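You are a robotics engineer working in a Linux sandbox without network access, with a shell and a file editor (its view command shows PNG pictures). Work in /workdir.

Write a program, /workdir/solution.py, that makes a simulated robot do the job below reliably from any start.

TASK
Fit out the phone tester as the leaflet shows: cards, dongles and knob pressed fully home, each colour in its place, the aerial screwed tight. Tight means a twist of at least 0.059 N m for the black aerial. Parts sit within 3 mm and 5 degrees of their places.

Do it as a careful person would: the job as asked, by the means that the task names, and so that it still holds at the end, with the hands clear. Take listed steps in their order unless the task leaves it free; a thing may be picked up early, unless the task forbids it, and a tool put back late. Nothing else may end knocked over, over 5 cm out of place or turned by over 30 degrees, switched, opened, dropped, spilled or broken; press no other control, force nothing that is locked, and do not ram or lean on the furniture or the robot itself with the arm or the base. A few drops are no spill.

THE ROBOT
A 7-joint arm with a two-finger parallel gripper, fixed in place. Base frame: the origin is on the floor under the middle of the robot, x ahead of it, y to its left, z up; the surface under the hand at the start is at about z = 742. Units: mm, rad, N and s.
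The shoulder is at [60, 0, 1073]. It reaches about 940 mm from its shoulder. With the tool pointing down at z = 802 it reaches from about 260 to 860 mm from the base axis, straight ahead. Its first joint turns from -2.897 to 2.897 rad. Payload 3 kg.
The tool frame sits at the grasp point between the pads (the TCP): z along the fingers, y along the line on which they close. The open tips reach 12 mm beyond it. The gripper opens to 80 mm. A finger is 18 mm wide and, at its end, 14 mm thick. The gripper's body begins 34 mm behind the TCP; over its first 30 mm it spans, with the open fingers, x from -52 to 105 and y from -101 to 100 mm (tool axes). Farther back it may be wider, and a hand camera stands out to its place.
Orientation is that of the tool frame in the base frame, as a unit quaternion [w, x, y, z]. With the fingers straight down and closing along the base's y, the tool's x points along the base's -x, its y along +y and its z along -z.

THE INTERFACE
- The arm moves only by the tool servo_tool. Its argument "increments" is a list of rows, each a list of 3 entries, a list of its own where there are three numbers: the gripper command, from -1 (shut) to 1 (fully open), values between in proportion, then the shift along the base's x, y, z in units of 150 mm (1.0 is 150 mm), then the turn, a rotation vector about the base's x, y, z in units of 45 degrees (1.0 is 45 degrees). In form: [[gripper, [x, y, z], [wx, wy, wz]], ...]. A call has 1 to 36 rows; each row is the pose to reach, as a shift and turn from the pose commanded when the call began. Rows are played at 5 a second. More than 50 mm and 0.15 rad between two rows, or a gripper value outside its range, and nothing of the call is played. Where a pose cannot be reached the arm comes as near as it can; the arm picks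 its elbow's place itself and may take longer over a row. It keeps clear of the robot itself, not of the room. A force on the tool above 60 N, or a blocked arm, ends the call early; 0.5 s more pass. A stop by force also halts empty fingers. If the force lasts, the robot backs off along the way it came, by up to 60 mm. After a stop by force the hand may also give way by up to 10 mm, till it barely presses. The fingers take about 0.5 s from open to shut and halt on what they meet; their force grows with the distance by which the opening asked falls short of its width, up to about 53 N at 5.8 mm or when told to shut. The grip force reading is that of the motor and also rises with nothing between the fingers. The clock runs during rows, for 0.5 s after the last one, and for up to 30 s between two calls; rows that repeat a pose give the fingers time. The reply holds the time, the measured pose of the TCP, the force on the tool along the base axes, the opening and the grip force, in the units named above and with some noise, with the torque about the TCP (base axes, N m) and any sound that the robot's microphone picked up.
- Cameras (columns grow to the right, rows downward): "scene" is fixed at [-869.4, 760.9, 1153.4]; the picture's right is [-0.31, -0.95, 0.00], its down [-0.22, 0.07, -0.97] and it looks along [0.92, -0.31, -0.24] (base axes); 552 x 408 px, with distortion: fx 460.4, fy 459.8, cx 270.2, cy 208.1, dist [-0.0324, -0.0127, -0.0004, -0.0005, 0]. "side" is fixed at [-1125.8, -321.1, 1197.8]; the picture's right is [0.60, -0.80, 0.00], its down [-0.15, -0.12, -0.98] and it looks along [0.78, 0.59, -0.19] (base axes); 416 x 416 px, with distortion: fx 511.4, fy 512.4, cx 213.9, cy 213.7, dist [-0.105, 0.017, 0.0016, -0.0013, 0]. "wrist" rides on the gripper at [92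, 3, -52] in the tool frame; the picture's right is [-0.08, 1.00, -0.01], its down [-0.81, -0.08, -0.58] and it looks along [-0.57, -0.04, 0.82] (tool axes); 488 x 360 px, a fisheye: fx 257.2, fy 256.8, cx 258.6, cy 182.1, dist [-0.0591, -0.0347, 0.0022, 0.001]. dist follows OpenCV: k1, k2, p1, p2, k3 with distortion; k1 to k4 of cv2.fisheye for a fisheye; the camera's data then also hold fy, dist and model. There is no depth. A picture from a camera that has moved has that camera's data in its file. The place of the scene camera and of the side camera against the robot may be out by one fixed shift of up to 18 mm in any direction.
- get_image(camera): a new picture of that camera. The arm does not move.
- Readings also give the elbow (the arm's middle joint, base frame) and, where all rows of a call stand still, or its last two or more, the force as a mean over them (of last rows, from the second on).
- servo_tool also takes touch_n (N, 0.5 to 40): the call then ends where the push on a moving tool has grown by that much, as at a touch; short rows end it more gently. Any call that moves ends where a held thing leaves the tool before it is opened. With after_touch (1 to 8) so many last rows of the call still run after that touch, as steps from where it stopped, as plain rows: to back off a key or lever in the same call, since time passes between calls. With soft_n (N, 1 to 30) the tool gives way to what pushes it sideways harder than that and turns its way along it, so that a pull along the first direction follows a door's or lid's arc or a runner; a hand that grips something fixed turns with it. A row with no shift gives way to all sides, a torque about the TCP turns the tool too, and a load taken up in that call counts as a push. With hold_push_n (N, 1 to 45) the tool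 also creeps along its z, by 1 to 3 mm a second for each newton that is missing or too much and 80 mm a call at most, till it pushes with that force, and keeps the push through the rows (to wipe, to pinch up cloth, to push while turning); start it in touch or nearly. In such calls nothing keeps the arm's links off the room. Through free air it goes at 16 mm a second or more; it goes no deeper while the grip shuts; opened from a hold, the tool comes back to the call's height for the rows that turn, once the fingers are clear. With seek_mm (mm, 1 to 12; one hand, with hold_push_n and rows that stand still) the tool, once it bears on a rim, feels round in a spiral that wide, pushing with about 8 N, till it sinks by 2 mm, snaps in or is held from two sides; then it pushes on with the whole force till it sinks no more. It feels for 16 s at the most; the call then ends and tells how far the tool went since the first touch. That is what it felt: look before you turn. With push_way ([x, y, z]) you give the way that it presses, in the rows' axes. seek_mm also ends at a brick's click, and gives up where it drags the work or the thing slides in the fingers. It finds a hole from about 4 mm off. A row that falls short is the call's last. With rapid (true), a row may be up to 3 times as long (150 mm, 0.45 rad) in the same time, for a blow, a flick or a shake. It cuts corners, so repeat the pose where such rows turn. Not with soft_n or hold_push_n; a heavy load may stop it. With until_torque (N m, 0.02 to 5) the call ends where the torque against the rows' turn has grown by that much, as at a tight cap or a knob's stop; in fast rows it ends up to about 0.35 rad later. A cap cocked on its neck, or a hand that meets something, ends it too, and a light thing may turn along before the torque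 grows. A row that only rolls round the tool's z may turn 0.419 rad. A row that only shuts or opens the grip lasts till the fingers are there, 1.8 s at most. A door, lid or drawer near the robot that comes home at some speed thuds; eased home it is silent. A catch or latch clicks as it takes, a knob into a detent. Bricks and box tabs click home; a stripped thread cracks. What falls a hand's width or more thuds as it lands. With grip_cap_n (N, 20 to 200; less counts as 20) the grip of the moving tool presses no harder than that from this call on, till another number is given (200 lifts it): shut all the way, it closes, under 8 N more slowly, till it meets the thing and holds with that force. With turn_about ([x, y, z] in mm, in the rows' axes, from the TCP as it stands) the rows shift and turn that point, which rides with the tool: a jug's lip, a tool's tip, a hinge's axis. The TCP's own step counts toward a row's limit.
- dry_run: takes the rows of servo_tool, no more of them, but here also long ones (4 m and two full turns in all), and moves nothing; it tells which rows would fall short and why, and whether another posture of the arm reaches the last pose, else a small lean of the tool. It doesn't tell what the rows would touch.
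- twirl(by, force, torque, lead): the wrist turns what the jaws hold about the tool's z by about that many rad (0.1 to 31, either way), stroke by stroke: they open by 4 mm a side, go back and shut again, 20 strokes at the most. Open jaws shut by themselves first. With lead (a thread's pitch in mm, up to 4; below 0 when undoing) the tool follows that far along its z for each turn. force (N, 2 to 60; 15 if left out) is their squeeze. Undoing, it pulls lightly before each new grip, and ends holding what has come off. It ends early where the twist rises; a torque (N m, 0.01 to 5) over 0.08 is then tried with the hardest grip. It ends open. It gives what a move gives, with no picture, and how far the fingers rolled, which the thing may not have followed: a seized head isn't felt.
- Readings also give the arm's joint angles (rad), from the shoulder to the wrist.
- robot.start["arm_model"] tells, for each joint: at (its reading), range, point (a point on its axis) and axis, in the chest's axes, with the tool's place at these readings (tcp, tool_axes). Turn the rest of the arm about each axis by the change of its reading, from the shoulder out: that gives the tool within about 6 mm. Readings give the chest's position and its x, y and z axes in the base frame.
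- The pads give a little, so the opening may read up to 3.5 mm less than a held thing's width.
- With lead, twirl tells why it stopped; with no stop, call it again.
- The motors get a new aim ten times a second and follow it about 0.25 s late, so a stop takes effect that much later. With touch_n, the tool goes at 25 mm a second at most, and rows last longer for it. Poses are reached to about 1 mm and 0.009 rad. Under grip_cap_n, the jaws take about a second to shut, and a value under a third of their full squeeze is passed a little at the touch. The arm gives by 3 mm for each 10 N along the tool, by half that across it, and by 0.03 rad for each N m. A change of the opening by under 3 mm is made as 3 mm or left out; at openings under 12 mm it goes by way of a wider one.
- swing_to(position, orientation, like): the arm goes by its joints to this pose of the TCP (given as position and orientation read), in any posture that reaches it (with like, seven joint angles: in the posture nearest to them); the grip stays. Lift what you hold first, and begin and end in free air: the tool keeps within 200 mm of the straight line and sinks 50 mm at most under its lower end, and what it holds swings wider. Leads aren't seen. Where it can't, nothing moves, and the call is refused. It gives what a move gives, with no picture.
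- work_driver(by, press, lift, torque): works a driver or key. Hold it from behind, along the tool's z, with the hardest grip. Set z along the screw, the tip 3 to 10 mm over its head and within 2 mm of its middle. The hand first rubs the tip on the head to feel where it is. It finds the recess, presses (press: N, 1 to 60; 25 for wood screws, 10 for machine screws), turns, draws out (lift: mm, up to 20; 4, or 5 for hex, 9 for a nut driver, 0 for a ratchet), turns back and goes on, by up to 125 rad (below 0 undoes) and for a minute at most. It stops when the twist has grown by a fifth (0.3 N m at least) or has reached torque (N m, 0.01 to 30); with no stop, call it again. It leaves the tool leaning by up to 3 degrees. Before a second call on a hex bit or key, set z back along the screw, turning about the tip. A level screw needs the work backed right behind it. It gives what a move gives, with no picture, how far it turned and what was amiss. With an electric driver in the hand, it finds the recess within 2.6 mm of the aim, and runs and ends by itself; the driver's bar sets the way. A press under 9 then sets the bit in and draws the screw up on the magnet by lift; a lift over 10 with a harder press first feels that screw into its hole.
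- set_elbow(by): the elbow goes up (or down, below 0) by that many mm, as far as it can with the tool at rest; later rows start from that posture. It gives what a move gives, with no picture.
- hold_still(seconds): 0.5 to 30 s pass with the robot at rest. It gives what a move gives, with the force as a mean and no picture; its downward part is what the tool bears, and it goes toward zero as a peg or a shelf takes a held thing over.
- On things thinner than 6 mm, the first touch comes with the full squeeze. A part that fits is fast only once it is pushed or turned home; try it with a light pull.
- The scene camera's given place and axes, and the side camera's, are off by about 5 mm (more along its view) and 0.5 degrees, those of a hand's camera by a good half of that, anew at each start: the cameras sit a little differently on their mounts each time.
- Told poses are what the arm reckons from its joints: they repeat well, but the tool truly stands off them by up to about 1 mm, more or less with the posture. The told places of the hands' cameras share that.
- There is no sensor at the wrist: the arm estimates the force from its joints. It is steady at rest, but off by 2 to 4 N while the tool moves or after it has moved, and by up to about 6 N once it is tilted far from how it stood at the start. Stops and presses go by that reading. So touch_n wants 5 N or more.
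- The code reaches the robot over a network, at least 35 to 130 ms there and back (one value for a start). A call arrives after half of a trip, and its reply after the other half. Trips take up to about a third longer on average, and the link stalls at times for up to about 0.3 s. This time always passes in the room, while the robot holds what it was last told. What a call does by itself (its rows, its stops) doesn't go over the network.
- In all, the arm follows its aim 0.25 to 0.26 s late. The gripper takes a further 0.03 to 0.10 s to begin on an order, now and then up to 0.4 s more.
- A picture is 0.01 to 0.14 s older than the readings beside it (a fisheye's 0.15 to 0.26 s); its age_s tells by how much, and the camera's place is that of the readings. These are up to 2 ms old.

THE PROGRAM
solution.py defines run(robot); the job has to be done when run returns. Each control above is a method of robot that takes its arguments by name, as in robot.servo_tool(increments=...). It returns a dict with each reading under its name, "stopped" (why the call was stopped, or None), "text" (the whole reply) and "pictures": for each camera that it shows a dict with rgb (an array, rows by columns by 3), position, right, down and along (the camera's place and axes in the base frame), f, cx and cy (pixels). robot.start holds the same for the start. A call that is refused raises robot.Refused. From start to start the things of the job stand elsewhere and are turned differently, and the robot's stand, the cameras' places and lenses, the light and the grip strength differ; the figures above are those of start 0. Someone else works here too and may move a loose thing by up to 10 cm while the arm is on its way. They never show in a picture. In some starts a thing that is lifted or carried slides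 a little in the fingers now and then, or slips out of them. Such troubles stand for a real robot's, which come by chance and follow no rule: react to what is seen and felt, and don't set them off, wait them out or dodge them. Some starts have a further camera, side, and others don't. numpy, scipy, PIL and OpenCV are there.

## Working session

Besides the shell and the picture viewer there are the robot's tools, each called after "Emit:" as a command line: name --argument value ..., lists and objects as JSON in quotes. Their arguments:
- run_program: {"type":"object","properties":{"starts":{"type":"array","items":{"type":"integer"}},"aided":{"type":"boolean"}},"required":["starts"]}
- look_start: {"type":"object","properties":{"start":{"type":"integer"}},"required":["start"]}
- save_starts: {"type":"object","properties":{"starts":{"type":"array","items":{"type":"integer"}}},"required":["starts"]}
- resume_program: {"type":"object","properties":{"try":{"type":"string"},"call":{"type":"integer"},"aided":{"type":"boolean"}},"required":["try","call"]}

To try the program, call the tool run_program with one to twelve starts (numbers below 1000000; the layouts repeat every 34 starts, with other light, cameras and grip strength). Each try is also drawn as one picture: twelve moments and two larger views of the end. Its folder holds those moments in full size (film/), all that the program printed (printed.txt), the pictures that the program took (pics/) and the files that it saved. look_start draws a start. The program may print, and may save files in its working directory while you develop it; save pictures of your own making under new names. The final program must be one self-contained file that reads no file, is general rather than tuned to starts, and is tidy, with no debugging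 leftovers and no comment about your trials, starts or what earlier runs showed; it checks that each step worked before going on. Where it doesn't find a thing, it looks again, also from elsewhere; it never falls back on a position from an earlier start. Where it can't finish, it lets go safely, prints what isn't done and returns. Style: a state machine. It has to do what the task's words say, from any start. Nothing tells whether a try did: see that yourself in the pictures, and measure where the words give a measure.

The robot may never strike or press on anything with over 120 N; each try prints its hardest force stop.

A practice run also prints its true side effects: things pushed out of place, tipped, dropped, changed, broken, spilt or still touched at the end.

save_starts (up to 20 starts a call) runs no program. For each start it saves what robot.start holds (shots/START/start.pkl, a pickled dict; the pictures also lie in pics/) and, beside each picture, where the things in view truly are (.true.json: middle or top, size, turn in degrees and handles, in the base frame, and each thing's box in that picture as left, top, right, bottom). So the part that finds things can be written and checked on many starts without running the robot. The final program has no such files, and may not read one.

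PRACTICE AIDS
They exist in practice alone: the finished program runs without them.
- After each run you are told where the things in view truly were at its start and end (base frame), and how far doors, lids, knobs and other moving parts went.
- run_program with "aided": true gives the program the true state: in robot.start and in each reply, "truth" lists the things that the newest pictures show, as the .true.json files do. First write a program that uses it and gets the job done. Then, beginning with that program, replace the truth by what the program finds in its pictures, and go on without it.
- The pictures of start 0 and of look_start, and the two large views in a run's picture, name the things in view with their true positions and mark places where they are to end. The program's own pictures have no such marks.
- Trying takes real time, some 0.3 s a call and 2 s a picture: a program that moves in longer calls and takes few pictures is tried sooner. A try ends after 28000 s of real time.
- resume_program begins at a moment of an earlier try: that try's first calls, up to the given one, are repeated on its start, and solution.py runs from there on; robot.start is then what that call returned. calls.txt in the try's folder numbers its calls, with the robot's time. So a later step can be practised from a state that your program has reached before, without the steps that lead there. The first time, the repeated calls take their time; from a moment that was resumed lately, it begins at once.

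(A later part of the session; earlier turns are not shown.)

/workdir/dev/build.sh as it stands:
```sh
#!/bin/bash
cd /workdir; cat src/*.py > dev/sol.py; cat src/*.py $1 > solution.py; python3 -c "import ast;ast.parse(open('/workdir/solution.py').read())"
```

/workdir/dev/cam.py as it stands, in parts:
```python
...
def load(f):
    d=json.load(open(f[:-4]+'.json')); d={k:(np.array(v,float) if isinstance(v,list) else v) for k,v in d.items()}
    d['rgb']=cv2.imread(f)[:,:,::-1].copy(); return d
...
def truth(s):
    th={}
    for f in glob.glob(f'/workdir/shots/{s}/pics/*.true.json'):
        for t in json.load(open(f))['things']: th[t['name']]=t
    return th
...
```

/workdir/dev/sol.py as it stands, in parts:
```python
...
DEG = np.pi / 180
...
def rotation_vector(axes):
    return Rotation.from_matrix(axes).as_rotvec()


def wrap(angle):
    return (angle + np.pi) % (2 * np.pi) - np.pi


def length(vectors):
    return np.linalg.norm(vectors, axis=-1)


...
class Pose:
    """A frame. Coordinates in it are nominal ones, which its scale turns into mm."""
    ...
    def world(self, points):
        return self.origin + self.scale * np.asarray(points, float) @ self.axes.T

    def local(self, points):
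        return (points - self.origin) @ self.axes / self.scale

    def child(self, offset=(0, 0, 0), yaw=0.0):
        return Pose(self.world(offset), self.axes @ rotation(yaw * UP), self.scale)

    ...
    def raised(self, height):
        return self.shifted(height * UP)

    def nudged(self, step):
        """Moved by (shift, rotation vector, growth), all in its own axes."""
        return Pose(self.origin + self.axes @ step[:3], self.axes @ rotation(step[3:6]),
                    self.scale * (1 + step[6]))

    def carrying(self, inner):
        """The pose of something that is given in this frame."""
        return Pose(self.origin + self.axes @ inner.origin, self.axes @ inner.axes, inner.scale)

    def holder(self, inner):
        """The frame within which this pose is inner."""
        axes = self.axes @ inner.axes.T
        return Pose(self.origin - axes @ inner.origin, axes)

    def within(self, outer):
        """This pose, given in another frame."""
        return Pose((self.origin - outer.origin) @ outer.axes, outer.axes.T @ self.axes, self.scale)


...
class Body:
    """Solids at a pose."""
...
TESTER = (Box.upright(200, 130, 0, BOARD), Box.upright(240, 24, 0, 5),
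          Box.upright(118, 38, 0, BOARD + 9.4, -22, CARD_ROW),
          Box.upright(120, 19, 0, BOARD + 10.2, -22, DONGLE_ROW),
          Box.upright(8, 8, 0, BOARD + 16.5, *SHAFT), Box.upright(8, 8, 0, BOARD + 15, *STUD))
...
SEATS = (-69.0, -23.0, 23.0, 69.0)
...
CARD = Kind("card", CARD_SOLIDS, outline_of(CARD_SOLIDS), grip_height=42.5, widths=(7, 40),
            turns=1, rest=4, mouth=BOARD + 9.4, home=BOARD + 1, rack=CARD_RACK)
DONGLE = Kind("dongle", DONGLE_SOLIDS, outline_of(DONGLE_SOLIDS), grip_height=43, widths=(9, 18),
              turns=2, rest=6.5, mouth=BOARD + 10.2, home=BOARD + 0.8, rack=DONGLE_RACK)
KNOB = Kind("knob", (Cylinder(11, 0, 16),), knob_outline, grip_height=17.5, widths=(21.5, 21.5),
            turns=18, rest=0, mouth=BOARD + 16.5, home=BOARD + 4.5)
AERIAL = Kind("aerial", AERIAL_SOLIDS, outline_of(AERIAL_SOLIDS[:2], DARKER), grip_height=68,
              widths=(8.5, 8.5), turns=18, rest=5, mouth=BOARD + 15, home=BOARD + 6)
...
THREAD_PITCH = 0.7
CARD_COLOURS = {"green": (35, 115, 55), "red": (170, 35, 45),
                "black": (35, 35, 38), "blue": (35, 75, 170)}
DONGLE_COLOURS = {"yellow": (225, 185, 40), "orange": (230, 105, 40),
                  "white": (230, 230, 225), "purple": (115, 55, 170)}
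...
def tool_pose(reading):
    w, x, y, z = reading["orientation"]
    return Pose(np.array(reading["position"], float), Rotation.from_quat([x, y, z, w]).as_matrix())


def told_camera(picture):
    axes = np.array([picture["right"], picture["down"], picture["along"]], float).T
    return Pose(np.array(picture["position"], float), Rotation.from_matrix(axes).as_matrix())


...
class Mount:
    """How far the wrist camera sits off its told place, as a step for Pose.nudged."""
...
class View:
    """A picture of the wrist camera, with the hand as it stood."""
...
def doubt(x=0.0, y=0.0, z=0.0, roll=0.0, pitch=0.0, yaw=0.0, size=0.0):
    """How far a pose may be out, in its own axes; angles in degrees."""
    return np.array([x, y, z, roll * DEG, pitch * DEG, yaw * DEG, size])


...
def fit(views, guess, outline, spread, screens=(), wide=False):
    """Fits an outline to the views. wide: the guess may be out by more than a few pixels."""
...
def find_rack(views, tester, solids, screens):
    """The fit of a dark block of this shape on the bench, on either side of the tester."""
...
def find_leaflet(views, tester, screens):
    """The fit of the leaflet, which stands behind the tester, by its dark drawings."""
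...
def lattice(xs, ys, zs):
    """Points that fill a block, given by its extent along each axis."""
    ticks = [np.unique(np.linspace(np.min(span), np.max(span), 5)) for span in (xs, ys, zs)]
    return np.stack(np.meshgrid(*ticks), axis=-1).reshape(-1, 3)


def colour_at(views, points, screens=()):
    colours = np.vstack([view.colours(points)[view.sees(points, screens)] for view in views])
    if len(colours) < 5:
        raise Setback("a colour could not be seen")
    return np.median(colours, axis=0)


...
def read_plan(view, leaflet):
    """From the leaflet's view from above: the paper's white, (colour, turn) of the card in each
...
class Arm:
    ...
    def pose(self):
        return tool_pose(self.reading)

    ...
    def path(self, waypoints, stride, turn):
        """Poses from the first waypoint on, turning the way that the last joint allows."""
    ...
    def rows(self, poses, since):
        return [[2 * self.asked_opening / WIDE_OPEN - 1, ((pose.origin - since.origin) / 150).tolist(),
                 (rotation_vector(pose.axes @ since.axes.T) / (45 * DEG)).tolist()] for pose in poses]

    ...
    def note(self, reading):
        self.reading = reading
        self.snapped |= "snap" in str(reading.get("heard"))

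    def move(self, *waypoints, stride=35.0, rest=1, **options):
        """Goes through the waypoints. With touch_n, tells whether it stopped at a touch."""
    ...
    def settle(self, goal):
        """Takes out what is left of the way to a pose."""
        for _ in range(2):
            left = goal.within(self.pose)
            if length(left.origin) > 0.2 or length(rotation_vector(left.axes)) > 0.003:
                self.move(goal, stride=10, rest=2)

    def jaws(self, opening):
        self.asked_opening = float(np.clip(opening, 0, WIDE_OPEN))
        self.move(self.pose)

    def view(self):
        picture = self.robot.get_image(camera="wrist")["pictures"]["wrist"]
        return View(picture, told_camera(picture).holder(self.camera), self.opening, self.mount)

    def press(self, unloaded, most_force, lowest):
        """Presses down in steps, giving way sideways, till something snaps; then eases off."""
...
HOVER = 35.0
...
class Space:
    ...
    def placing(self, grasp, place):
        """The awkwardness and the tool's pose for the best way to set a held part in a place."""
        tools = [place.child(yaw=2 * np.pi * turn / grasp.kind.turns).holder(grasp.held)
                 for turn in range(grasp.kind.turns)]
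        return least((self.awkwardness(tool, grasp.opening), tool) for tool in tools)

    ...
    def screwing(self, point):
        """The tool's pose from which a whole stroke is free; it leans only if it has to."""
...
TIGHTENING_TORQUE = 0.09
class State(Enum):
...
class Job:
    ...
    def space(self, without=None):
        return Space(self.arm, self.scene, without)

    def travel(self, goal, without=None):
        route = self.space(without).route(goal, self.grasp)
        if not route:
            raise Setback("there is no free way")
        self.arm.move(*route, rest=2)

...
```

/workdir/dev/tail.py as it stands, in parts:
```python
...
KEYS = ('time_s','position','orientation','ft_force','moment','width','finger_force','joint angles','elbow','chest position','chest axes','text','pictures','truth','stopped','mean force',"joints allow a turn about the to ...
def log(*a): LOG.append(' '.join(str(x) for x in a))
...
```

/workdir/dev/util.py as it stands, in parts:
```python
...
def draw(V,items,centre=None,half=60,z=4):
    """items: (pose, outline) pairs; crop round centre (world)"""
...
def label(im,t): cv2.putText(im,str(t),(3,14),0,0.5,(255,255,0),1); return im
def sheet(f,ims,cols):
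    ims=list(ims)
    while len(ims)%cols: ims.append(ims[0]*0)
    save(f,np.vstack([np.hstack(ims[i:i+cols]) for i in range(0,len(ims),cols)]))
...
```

```bash
cd /workdir/dev && cat >> util.py <<'E'
import glob,os
class Run:
    def __init__(s,d):
        s.name=os.path.basename(d.rstrip('/')); s.d=D=pickle.load(open(d+'/rec.pkl','rb')); st=D['start']
        s.mount=Mount(); s.mount.error=D['mount']; s.cam=told_camera(st['pictures']['wrist']).within(tool_pose(st))
        P=lambda v:v and Pose(**v)
        s.tester=P(D['tester']); s.leaflet=P(D['leaflet']); s.racks={k:P(v) for k,v in D['racks'].items()}
        s.K={k.name:k for k in (CARD,DONGLE,KNOB,AERIAL)}; s.V=[]; s.truth0={t['name']:t for t in st.get('truth',[])}
        for r in D['rec']:
            V=View(r['pic'],told_camera(r['pic']).holder(s.cam),r['width'],s.mount)
            V.n,V.state,V.part,V.held,V.pose,V.home,V.width=r['n'],r['state'],r['part'],P(r['held']),P(r['pose']),P(r['home']),r['width']
            V.truth={short(t['name']):t for t in r['truth'] or []}; V.kind=V.part and s.K[V.part.split()[-1]]; s.V.append(V)
        s.truth0={short(n):t for n,t in s.truth0.items()}
        for V in s.of('SURVEY','LOCATE','READ','INVENTORY'): s.truth0={**V.truth,**s.truth0}
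    def of(s,*states): return [V for V in s.V if V.state in states]
def short(n): return n.replace(' test','').replace('silver ','').replace('black aerial','aerial')
def runs(pat): return (Run(d) for d in sorted(glob.glob('/workdir/runs/'+pat),key=lambda d:(d.split('_start')[0],int(d.split('_start')[1].split('_')[0]))) if os.path.exists(d+'/rec.pkl'))
E
cat > t8.py <<'E'
from util import *
ims=[]
for R in runs('016_*'):
    S=R.of('SURVEY'); T=R.tester
    f=find_leaflet(S[:1],T,[]); t=R.truth0['tester leaflet']
    print(R.name,round(T.scale,3),R.mount.error[:6]*[1,1,1,57,57,57],'bench',round(T.origin[2]-R.truth0['knob']['foot_top_z'][0],1),[round(fit([V],T,tester_outline,doubt(.01)).support,2).item() for V in S[:6]],'leaf',round(f.support,2),(f.pose.world((0,104,0))-t['centre'])[:2].round(),round(f.pose.yaw/DEG-t['yaw']))
    if R.name.split('start')[1] in ('0','1','3','20'):
        ims+=[label(draw(S[i],[(R.leaflet,leaflet_outline)],z=1),R.name) for i in (0,6)]
sheet('../v/a.png',ims,4)
E
rm ../v/a.png; python3 t8.py
```

```text
016_start0 1.02 [-2.57  0.61  1.79  0.07 -0.14  0.21] bench -1.2 [1.0, 1.0, 0.98, 0.97, 1.0, 1.0] leaf 0.27 [-135.  -29.] 9
016_start1 1.047 [ 1.17  0.69 -2.59  0.03  0.32 -0.28] bench 0.2 [0.97, 1.0, 0.85, 0.97, 1.0, 1.0] leaf 0.31 [-131.   47.] 2
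016_start2 0.959 [-2.35  1.61 -1.37 -0.2   0.11 -0.16] bench -0.9 [0.99, 1.0, 0.89, 0.98, 1.0, 1.0] leaf 0.9 [ 1. -0.] 0
016_start3 0.937 [-2.77  1.37 -2.96 -0.18  0.29  0.27] bench -0.8 [1.0, 1.0, 0.95, 0.98, 1.0, 1.0] leaf 0.94 [-2. -1.] 0
016_start4 0.983 [-1.03 -0.2   3.76 -0.09  0.23  0.24] bench -0.2 [0.99, 1.0, 0.97, 0.98, 1.0, 1.0] leaf 0.93 [2. 1.] 0
016_start5 1.024 [-3.06  0.1   2.34 -0.37  0.36 -0.06] bench -0.0 [1.0, 0.94, 0.99, 0.99, 1.0, 1.0] leaf 0.91 [1. 1.] 0
016_start7 0.975 [ 1.23 -0.78 -1.16 -0.12  0.09 -0.02] bench -0.7 [1.0, 1.0, 0.98, 0.99, 1.0, 0.99] leaf 0.93 [-1.  1.] 1
016_start9 1.007 [ 0.31 -1.29  0.53 -0.28  0.21  0.19] bench -0.7 [1.0, 1.0, 1.0, 0.97, 1.0, 1.0] leaf 0.91 [1. 0.] -1
016_start13 1.005 [-1.04  1.55 -0.26 -0.01  0.17 -0.05] bench -0.4 [1.0, 1.0, 0.97, 0.97, 1.0, 1.0] leaf 0.92 [ 1. -0.] 0
016_start20 1.005 [-2.72 -2.49 -0.64 -0.16  0.33 -0.23] bench 0.3 [1.0, 1.0, 0.99, 0.99, 1.0, 0.98] leaf 0.9 [1. 0.] 0
016_start22 1.084 [-2.54 -0.5  -0.41  0.15  0.19  0.15] bench 0.1 [1.0, 1.0, 0.96, 0.97, 0.99, 1.0] leaf 0.95 [0. 1.] 0
016_start23 1.013 [ 1.57  2.85 -2.83 -0.41  0.03 -0.01] bench 0.6 [1.0, 1.0, 0.92, 1.0, 1.0, 1.0] leaf 0.92 [-1. -1.] 0
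```

View /workdir/v/a.png

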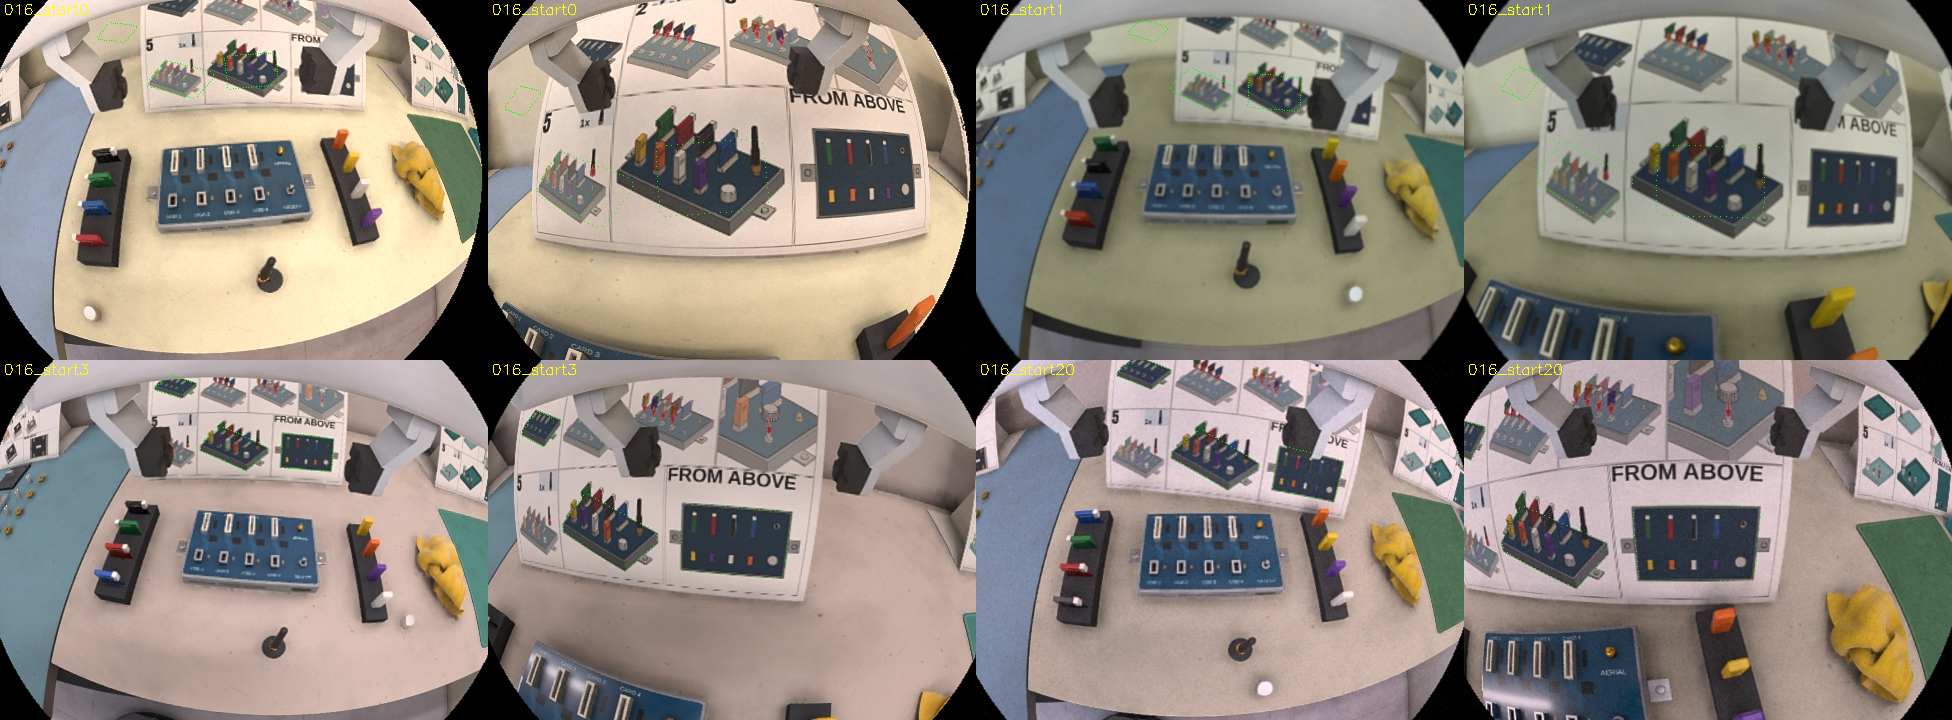

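```bash
cd /workdir/dev && cat > t9.py <<'E'
from util import *
import sol
got={}
def spy(c,w,p):
    got.setdefault(key[0]+str(len(p) and list(p)[0]),[]).append(235*np.array(c)/w); return list(p)
sol.name_colours=spy; key=['leaf']
for R in runs('016_*'):
    S=R.of('SURVEY'); T=R.tester
    f=find_leaflet(S[6:7],T,[]); 
    key[0]='leaf'; w,_,_=read_plan(S[6],f.pose)
    if got['leafyellow'][-1][1][0]<got['leafyellow'][-1][3][0]: got['leafyellow'][-1]=got['leafyellow'][-1][[0,3,2,1]]
    key[0]='rack'
    for k,pal,lat in ((CARD,CARD_COLOURS,lattice((-9, 9), 0, (41, 44))),(DONGLE,DONGLE_COLOURS,lattice((-5, 5), 0, (36, 46)))):
        seats=[R.racks[k.name].child((0,y,k.rest)) for y in SEATS] if R.racks else []
        if seats: spy([colour_at(S,min(seats,key=lambda p:length(p.origin-R.truth0[f'{c} {k.name}']['centre'])).world(lat)) for c in pal],w,pal)
for k,v in got.items():
    v=np.array(v); print(k,len(v)); print(np.hstack([v.mean(0),v.min(0),v.max(0)]).round())
E
python3 t9.py; cat > t10.py <<'E'
from util import *
ims=[]
for R in runs('016_*'):
    for V in R.of('PICK'):
        if (R.name[9:],V.part) in (('4','green card'),('13','green card'),('7','purple dongle'),('2','black card'),('2','red card'),('2','white dongle'),('5','yellow dongle'),('9','blue card')):
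            f=fit([V],V.pose,V.kind.outline,doubt(1.5,1.5))
            ims.append(label(draw(V,[(V.pose,V.kind.outline),(f.pose,V.kind.outline)],V.pose.world((0,0,32)),55,4),R.name))
sheet('../v/a.png',ims,4)
E
rm ../v/a.png; python3 t10.py
```

```text
leafgreen 12
[[ 53.  95.  66.  49.  85.  59.  58. 110.  73.]
 [131.  56.  58. 117.  50.  45. 147.  60.  67.]
 [ 49.  50.  52.  45.  46.  47.  55.  56.  58.]
 [ 55.  77. 130.  50.  69. 114.  61.  91. 150.]]
leafyellow 12
[[194. 165.  67. 180. 153.  47. 207. 178.  78.]
 [189. 100.  60. 174.  92.  41. 206. 110.  76.]
 [207. 206. 200. 193. 194. 189. 225. 226. 219.]
 [ 91.  64. 127.  81.  58. 117.  98.  71. 143.]]
rackgreen 10
[[ 83. 140. 108.  50. 105.  72. 166. 173. 190.]
 [175.  88.  91. 130.  59.  60. 217. 172. 190.]
 [ 78.  83.  87.  55.  54.  56. 130. 172. 190.]
 [ 86. 118. 184.  57.  86. 141. 162. 173. 230.]]
rackyellow 10
[[220. 191.  65. 181. 161.  31. 256. 224. 172.]
 [224. 125.  61. 174.  93.  25. 291. 180. 165.]
 [239. 240. 240. 194. 194. 190. 291. 290. 292.]
 [126.  89. 173.  93.  57. 136. 215. 212. 226.]]
```

View /workdir/v/a.png

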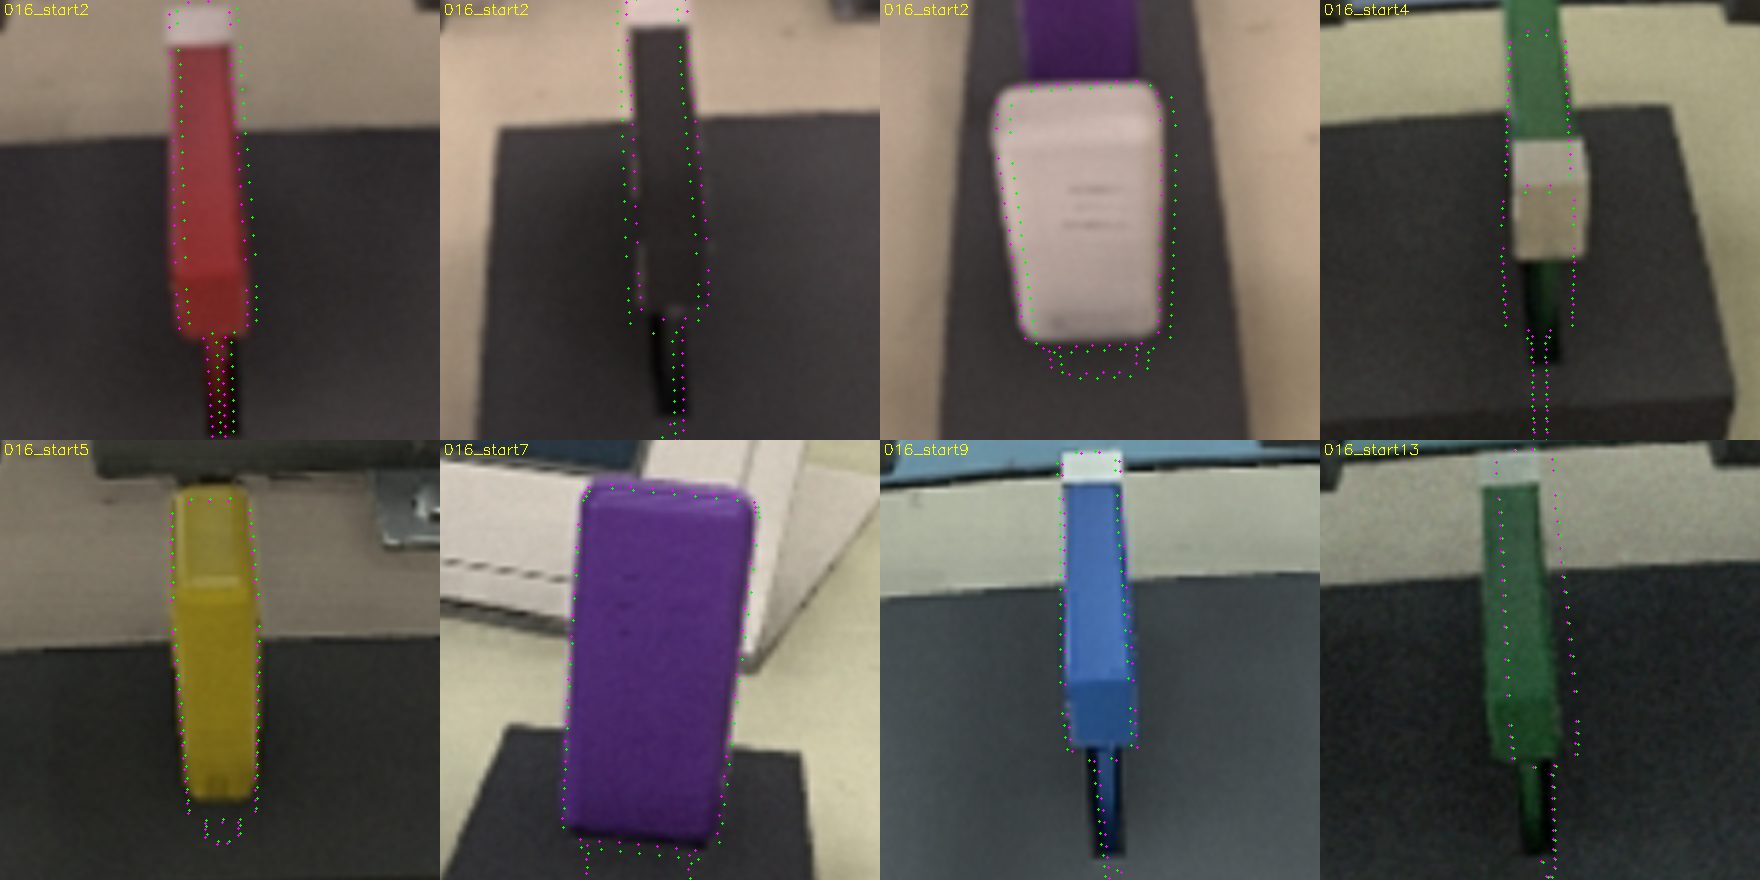

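```bash
cd /workdir/dev && cat > t9.py <<'E'
from util import *
for R in runs(sys.argv[1]):
    S=R.of('SURVEY'); T=R.tester; o=[]
    for k in (CARD,DONGLE):
        f=find_rack(S,T,k.rack,[Body(T,TESTER)]); o+=[(T.local(f.pose.origin)*T.scale).round(1),round(wrap(f.pose.yaw-T.yaw)/DEG,1),round(f.support,2)]
    print(R.name,*o)
E
python3 t9.py '016_*'
```

```text
016_start0 [-190.1  -19.6   -0.2] 0.0 0.95 [180.2 -19.7  -0.5] -0.0 0.81
016_start1 [-190.5  -19.8    0. ] -0.1 0.9 [180.7 -20.2  -1.2] 0.2 0.67
016_start2 [-191.2  -19.9    0.1] -0.0 0.94 [180.7 -20.8  -0.6] 0.5 0.59
016_start3 [-306.6 -135.3    0.7] -0.0 0.4 [180.2 -19.7  -0.8] 0.1 0.84
016_start4 [-186.4  -19.8    0.5] -3.8 0.51 [181.  -19.9  -0.8] 0.1 0.72
016_start5 [-190.9  -19.9    0.3] 0.0 0.94 [181.2 -19.9  -1.1] 0.1 0.9
016_start7 [-190.6  -20.     0.5] -0.0 0.96 [180.7 -19.9  -1.1] 0.3 0.85
016_start9 [-190.5  -19.9    0.2] -0.1 0.96 [180.4 -20.1  -0.7] 0.4 0.79
016_start13 [-190.7  -19.6   -0.4] 0.0 0.91 [180.3 -20.3  -0.5] 0.2 0.79
016_start20 [-190.4  -19.9    0.1] 0.0 0.94 [179.9 -19.5   0. ] 0.2 0.82
016_start22 [-190.8  -19.9   -0.2] -0.1 0.91 [181.  -20.1  -1.1] 0.3 0.73
016_start23 [-190.6  -20.     0.4] 0.0 0.93 [180.8 -20.1  -1.3] 0.3 0.81
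```

```bash
cd /workdir && cat dev/tail.py - > dev/exp.py <<'E'

def insert(self):
    arm, part, grasp = self.arm, self.part, self.grasp
    _, tool = self.space().placing(grasp, part.home)
    home = tool.carrying(grasp.held); i = self.scene.parts.index(part) % 4 if part.kind.rack else 0
    depth = part.home.scale * (part.kind.mouth - part.kind.home)
    self.travel(tool.raised(depth + 14))
    def say(t): 
        p = arm.pose.carrying(grasp.held).within(home); log('##', part.name, t, (p.origin - (0, 0, depth)), rotation_vector(p.axes) / DEG, arm.reading.get('heard', ''), {k: v for k, v in arm.reading.items() if k not in KEYS and not k.startswith('stopped')} or '', (arm.reading['stopped'] or '')[:200] if 'seek' in t else '')
    def at(x, y, z, rx=0, ry=0, rz=0): return home.nudged(np.array([x, y, z + depth, rx * DEG, ry * DEG, rz * DEG, 0])).holder(grasp.held)
    trials = {0: [(1.5, 0), (2.3, 0), (3.2, 0), (0, 1.5), (0, 2.3), (0, 3.2)], 1: [(0, 0, 0, 4), (0, 0, 0, 8), (0, 0, 0, 0, 4), (0, 0, 0, 0, 8), (0, 0, 5, 0)]}.get(i, [])
    for t in trials[:3 if not part.kind.rack else 9]:
        arm.settle(at(*t[:2], 5, *t[2:])); arm.move(at(*t[:2], -5.5, *t[2:]), stride=1.5, rest=2, touch_n=6); say(str(t))
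        arm.move(at(*t[:2], 5, *t[2:]), stride=4)
    off = [(2.5, 2.5), (-3, 0), (0, -3), (-2, 2)][i]
    arm.settle(at(*off, 3)); unloaded, arm.snapped = arm.force, False
    arm.move(at(*off, -5.5), stride=1.5, rest=2, touch_n=6); say('rim')
    arm.note(arm.robot.servo_tool(increments=arm.rows([arm.pose] * 3, arm.pose), hold_push_n=10, seek_mm=5, push_way=[0, 0, -1])); say('seek')
    arm.move(arm.pose, rest=2)
    arm.press(unloaded, 4 if part.kind is AERIAL else 35, tool.origin[2] - 2); say('pressed')
    self.grasp, part.pose = None, part.home
    arm.jaws(grasp.width + 10)
    if part.kind is AERIAL:
        for by in (1.0, 2.6, 3.6, 5.2):
            arm.settle(self.space(part).screwing(part.home.world((0, 0, AERIAL.grip_height)))); q = arm.reading['joint angles'][6]
            arm.note(arm.robot.twirl(by=by, force=30, torque=TIGHTENING_TORQUE, lead=THREAD_PITCH)); log('## twirl', by, q, arm.reading['joint angles'][6], arm.reading['strokes'], arm.reading['time_s'])
        log('##', arm.reading['text'])
    arm.move(arm.pose.raised(HOVER), stride=15, rest=2)
    arm.view()
    part.fitted = True
    return State.CHOOSE
Job.insert = insert
E
dev/build.sh dev/exp.py
```

```text
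(no output)
```

Emit:
run_program --starts '[8]' --aided true

```text
start 8: the program ran to its end; ended at 227 s after 141 calls; force stops 0; side effects: none; picture: runs/017_start8/film.png
truly, at the start (base frame, mm): green test card middle [91.0, 588.0, 770.0], turned 101.0 degrees; red test card middle [100.0, 541.0, 770.0], turned 101.0 degrees; black test card middle [83.0, 634.0, 770.0], turned 101.0 degrees; blue test card middle [74.0, 680.0, 770.0], turned -79.0 degrees; yellow dongle middle [464.0, 609.0, 773.0], turned 101.0 degrees; orange dongle middle [446.0, 702.0, 773.0], turned 101.0 degrees; white dongle middle [455.0, 656.0, 773.0], turned 101.0 degrees; purple dongle middle [438.0, 749.0, 773.0], turned 101.0 degrees; black aerial middle [339.0, 532.0, 786.0], turned 4.0 degrees; silver knob middle [450.0, 519.0, 749.0], turned 156.0 degrees; tester leaflet middle [228.0, 879.0, 879.0], turned 11.0 degrees
truly, at the end (base frame, mm): green test card middle [187.0, 681.0, 793.0], turned 11.0 degrees; red test card middle [224.0, 688.0, 793.0], turned 11.0 degrees; black test card middle [260.0, 695.0, 793.0], turned 11.0 degrees; blue test card middle [79.0, 626.0, 768.0], turned -174.0 degrees; yellow dongle middle [464.0, 609.0, 773.0], turned 101.0 degrees; orange dongle middle [446.0, 702.0, 773.0], turned 101.0 degrees; white dongle middle [455.0, 656.0, 773.0], turned 101.0 degrees; purple dongle middle [438.0, 749.0, 773.0], turned 101.0 degrees; black aerial middle [339.0, 532.0, 786.0], turned 4.0 degrees; silver knob middle [450.0, 519.0, 749.0], turned 156.0 degrees; tester leaflet middle [228.0, 879.0, 879.0], turned 11.0 degrees
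State.INSERT blue card rm was stopped: {stopped}")
<run_path>.Setback: the arm was stopped: stopped in row 8: the held thing left the tool; the commanded pose is now the measured one
```

```bash
cd /workdir && grep "##" runs/017_start8/log.txt | cut -c1-330
```

```text
## green card (1.5, 0) [ 1.9 -0.1 -0.3] [ 0.4 -0.3  0.2]   
## green card (2.3, 0) [ 2.1 -0.1 -0.2] [ 0.1  0.1 -0.2]   
## green card (3.2, 0) [ 3.7 -0.2  0.5] [-0.2 -0.1  0.3]   
## green card (0, 1.5) [ 0.9  0.4 -3.5] [-0.  -0.3  0. ]   
## green card (0, 2.3) [ 0.7  1.  -3.2] [-0.3 -0.2  0. ]   
## green card (0, 3.2) [0.1 2.6 0.5] [ 0.1 -0.2  0.2]   
## green card rim [2.9 2.7 0.4] [ 0.1 -0.2  0.2]   
## green card seek [ 0.7 -0.2 -8. ] [-0.7 -0.3 -0.1] snap {'the tool went since the first touch': [2.6, -2.4, -8.2], 'heard': 'snap'} stopped in row 3: it sank and bears again, or is held from two sides; the commanded pose is now the measured one
## green card pressed [ 0.7 -0.2 -8. ] [-0.7 -0.3 -0.1]   
## red card (0, 0, 0, 4) [ 0.6 -0.2 -2.4] [ 0.   3.7 -0. ]   
## red card (0, 0, 0, 8) [ 0.4 -0.3 -2.5] [-0.2  7.9 -0. ]   
## red card (0, 0, 0, 0, 4) [-0.3 -0.2  0.7] [0.1 0.2 3.9]   
## red card (0, 0, 0, 0, 8) [-0.  -0.4  0.4] [-0.2  0.1  8.3]   
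## red card (0, 0, 5, 0) [ 0.6 -0.1 -3.5] [ 5.1 -0.2 -0. ]   
## red card rim [-2.9 -0.4 -0.6] [-0.1  0.1  0.2]   
## red card seek [ 0.7  0.2 -8.6] [-0.  -0.3  0. ] snap {'the tool went since the first touch': [-1.3, 2.4, -8.2], 'heard': 'snap'} stopped in row 3: it sank and bears again, or is held from two sides; the commanded pose is now the measured one
## red card pressed [ 0.7  0.1 -8.6] [-0.  -0.3  0. ]   
## black card rim [ 1.1 -3.3 -1. ] [-0.1  0.2  0.1]   
## black card seek [ 0.4 -0.9 -9.2] [ 0.4 -0.4  0. ] snap {'the tool went since the first touch': [-2.0, -2.3, -8.2], 'heard': 'snap'} stopped in row 3: it sank and bears again, or is held from two sides; the commanded pose is now the measured one
## black card pressed [ 0.3 -0.8 -9.2] [ 0.5 -0.3  0. ]   
```

```bash
cd /workdir
grep "blue" runs/017_start8/log.txt | cut -c1-200 | tail -5; tail -4 runs/017_start8/calls.txt | cut -c1-1200; python3 - <<'E'
import cv2,numpy as np,glob
ims=[]
for r in ('016_start5','016_start22','017_start8'):
    im=cv2.imread(f'/workdir/runs/{r}/film.png'); print(im.shape, sorted(glob.glob(f'/workdir/runs/{r}/film/*'))[-3:])
E
```

```text
136 PICK blue card servo  t 220.6 [-189.8   50.9   48.6]  F [0.4 0.8 1. ] w 21.2 q7 1.22/1.37  
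137 PICK blue card servo  t 221.7 [-190.9   51.4   47.4]  F [1.1 0.2 0.9] w 21.2 q7 1.22/1.36  
138 PICK blue card servo  t 222.9 [-190.9   51.4   47.5]  F [1.1 0.1 0.9] w 7.2 q7 1.22/1.36  
139 PICK blue card servo  t 224.6 [-189.6   50.6   83.6] foot[-222.5   19.7   12.1] F [-0.3  0.2  0.7] w 7.2 q7 1.23/1.37  
141 INSERT blue card servo  t 227.1 [-86.1  41.6 143.2] foot[-119.    10.9   71.7] F [0.8 0.5 0.5] w 0.0 q7 0.42/0.49 stopped in row 8: the held thing left the tool; the commanded pose is now the meas
138 222.9 s servo_tool
139 224.6 s servo_tool
140 224.8 s dry_run
141 227.1 s servo_tool
(1000, 1280, 3) ['/workdir/runs/016_start5/film/09_299s.png', '/workdir/runs/016_start5/film/10_351s.png', '/workdir/runs/016_start5/film/11_420s.png']
(1000, 1280, 3) ['/workdir/runs/016_start22/film/09_162s.png', '/workdir/runs/016_start22/film/10_184s.png', '/workdir/runs/016_start22/film/11_214s.png']
(1000, 1280, 3) ['/workdir/runs/017_start8/film/09_173s.png', '/workdir/runs/017_start8/film/10_196s.png', '/workdir/runs/017_start8/film/11_227s.png']
```

View /workdir/runs/016_start5/film.png

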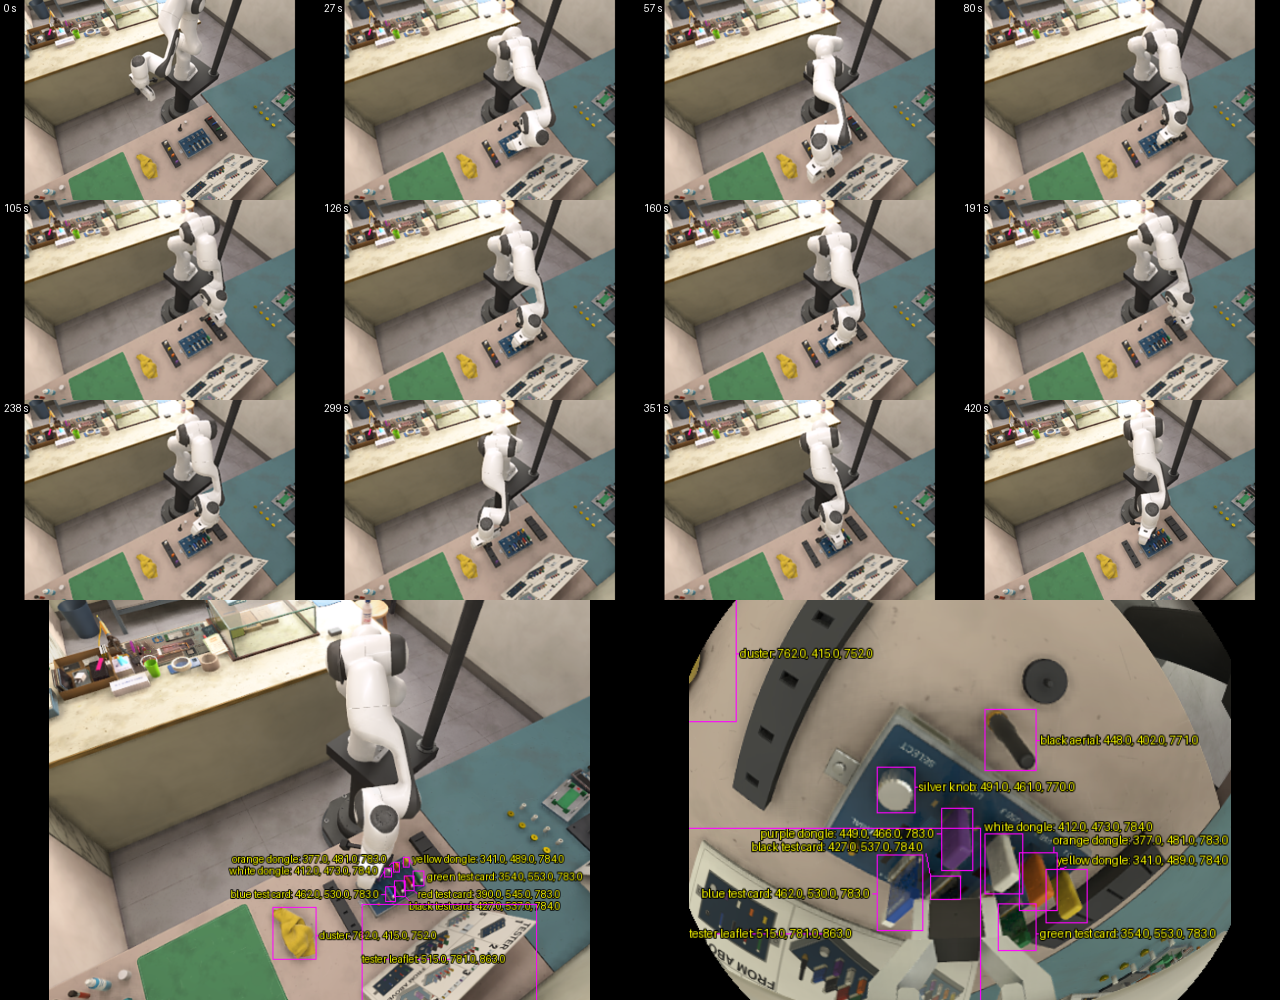

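```bash
cd /workdir
cd dev; cat > t11.py <<'E'
from util import *
ims=[]
for R in runs(sys.argv[1]):
    seen=set(); o=[]
    for V in R.of('INSERT'):
        if V.held and V.part not in seen and V.part in V.truth:
            seen.add(V.part); t=V.truth[V.part]; P=V.tool.carrying(V.held)
            d=P.local(np.array(t['centre']))-(0,0,V.kind.top/2)
            if np.abs(d).max()>1.6 or t['tilt']>1: o.append(f"{V.part} {d.round(1)} {t['tilt']}")
            if (R.name[9:],V.part) in (('7','purple dongle'),('2','black card'),('2','knob'),('2','aerial'),('5','yellow dongle'),('9','blue card'),('23','red card'),('23','black card'),('23','orange dongle'),('9','white dongle')):
                ims.append(label(draw(V,[(P,V.kind.outline)],P.world((0,0,V.kind.top/2-5)),62,3),R.name))
    print(R.name,len(seen),o)
sheet('../v/a.png',ims,5)
E
rm ../v/a.png; python3 t11.py '01[56]_*'
```

```text
015_start8 10 ['green card [-0.9 -0.3  2.2] 0', 'red card [-0.3 -0.1  2.4] 0', 'black card [-0.2  0.5  2.1] 0', 'white dongle [0.3 0.4 2. ] 1', 'aerial [0.  0.5 1.9] 0']
016_start0 0 []
016_start1 0 []
016_start2 10 ['green card [-0.2  0.6  1.9] 0', 'black card [-0.3  0.8  1.8] 1', 'blue card [-0.1  1.2  2.9] 0', 'white dongle [0.1 1.1 1.7] 0', 'purple dongle [1.4 0.7 2. ] 0', 'aerial [ 0.5 -0.6  1.6] 0']
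016_start3 0 []
016_start4 0 []
016_start5 9 ['green card [-0.8 -0.1  1.7] 1', 'purple dongle [-0.3 -1.8  0.9] 1']
016_start7 8 ['green card [-0.4  0.4  1.8] 1', 'yellow dongle [-0.1  0.   1.7] 0', 'orange dongle [ 0.2 -0.6  2.1] 0', 'white dongle [-0.4 -2.   1.2] 0', 'purple dongle [-0.5 -3.2  1.8] 1']
016_start9 8 ['green card [ 1.  -0.3  2.2] 0', 'black card [1.  0.6 3.2] 1', 'blue card [0.1 0.2 3.1] 0', 'yellow dongle [-1.1 -0.1  2. ] 0', 'purple dongle [0.4 1.3 2.5] 0', 'white dongle [-0.   0.2  1.6] 0', 'orange dongle [0.  0.4 1.6] 0']
016_start13 0 []
016_start20 0 []
016_start22 4 ['green card [-0.4  0.1  2.7] 0', 'red card [-0.9 -0.4  2.2] 0', 'black card [-1.5 -0.6  1.7] 1', 'blue card [-0.1  0.2  1.8] 0']
016_start23 6 ['green card [-2.4 -0.8  0.7] 3', 'red card [-2.1 -0.8  0.8] 1', 'black card [-0.4  0.4 -0. ] 2', 'orange dongle [ 0.3 -2.3  1.2] 1']
```

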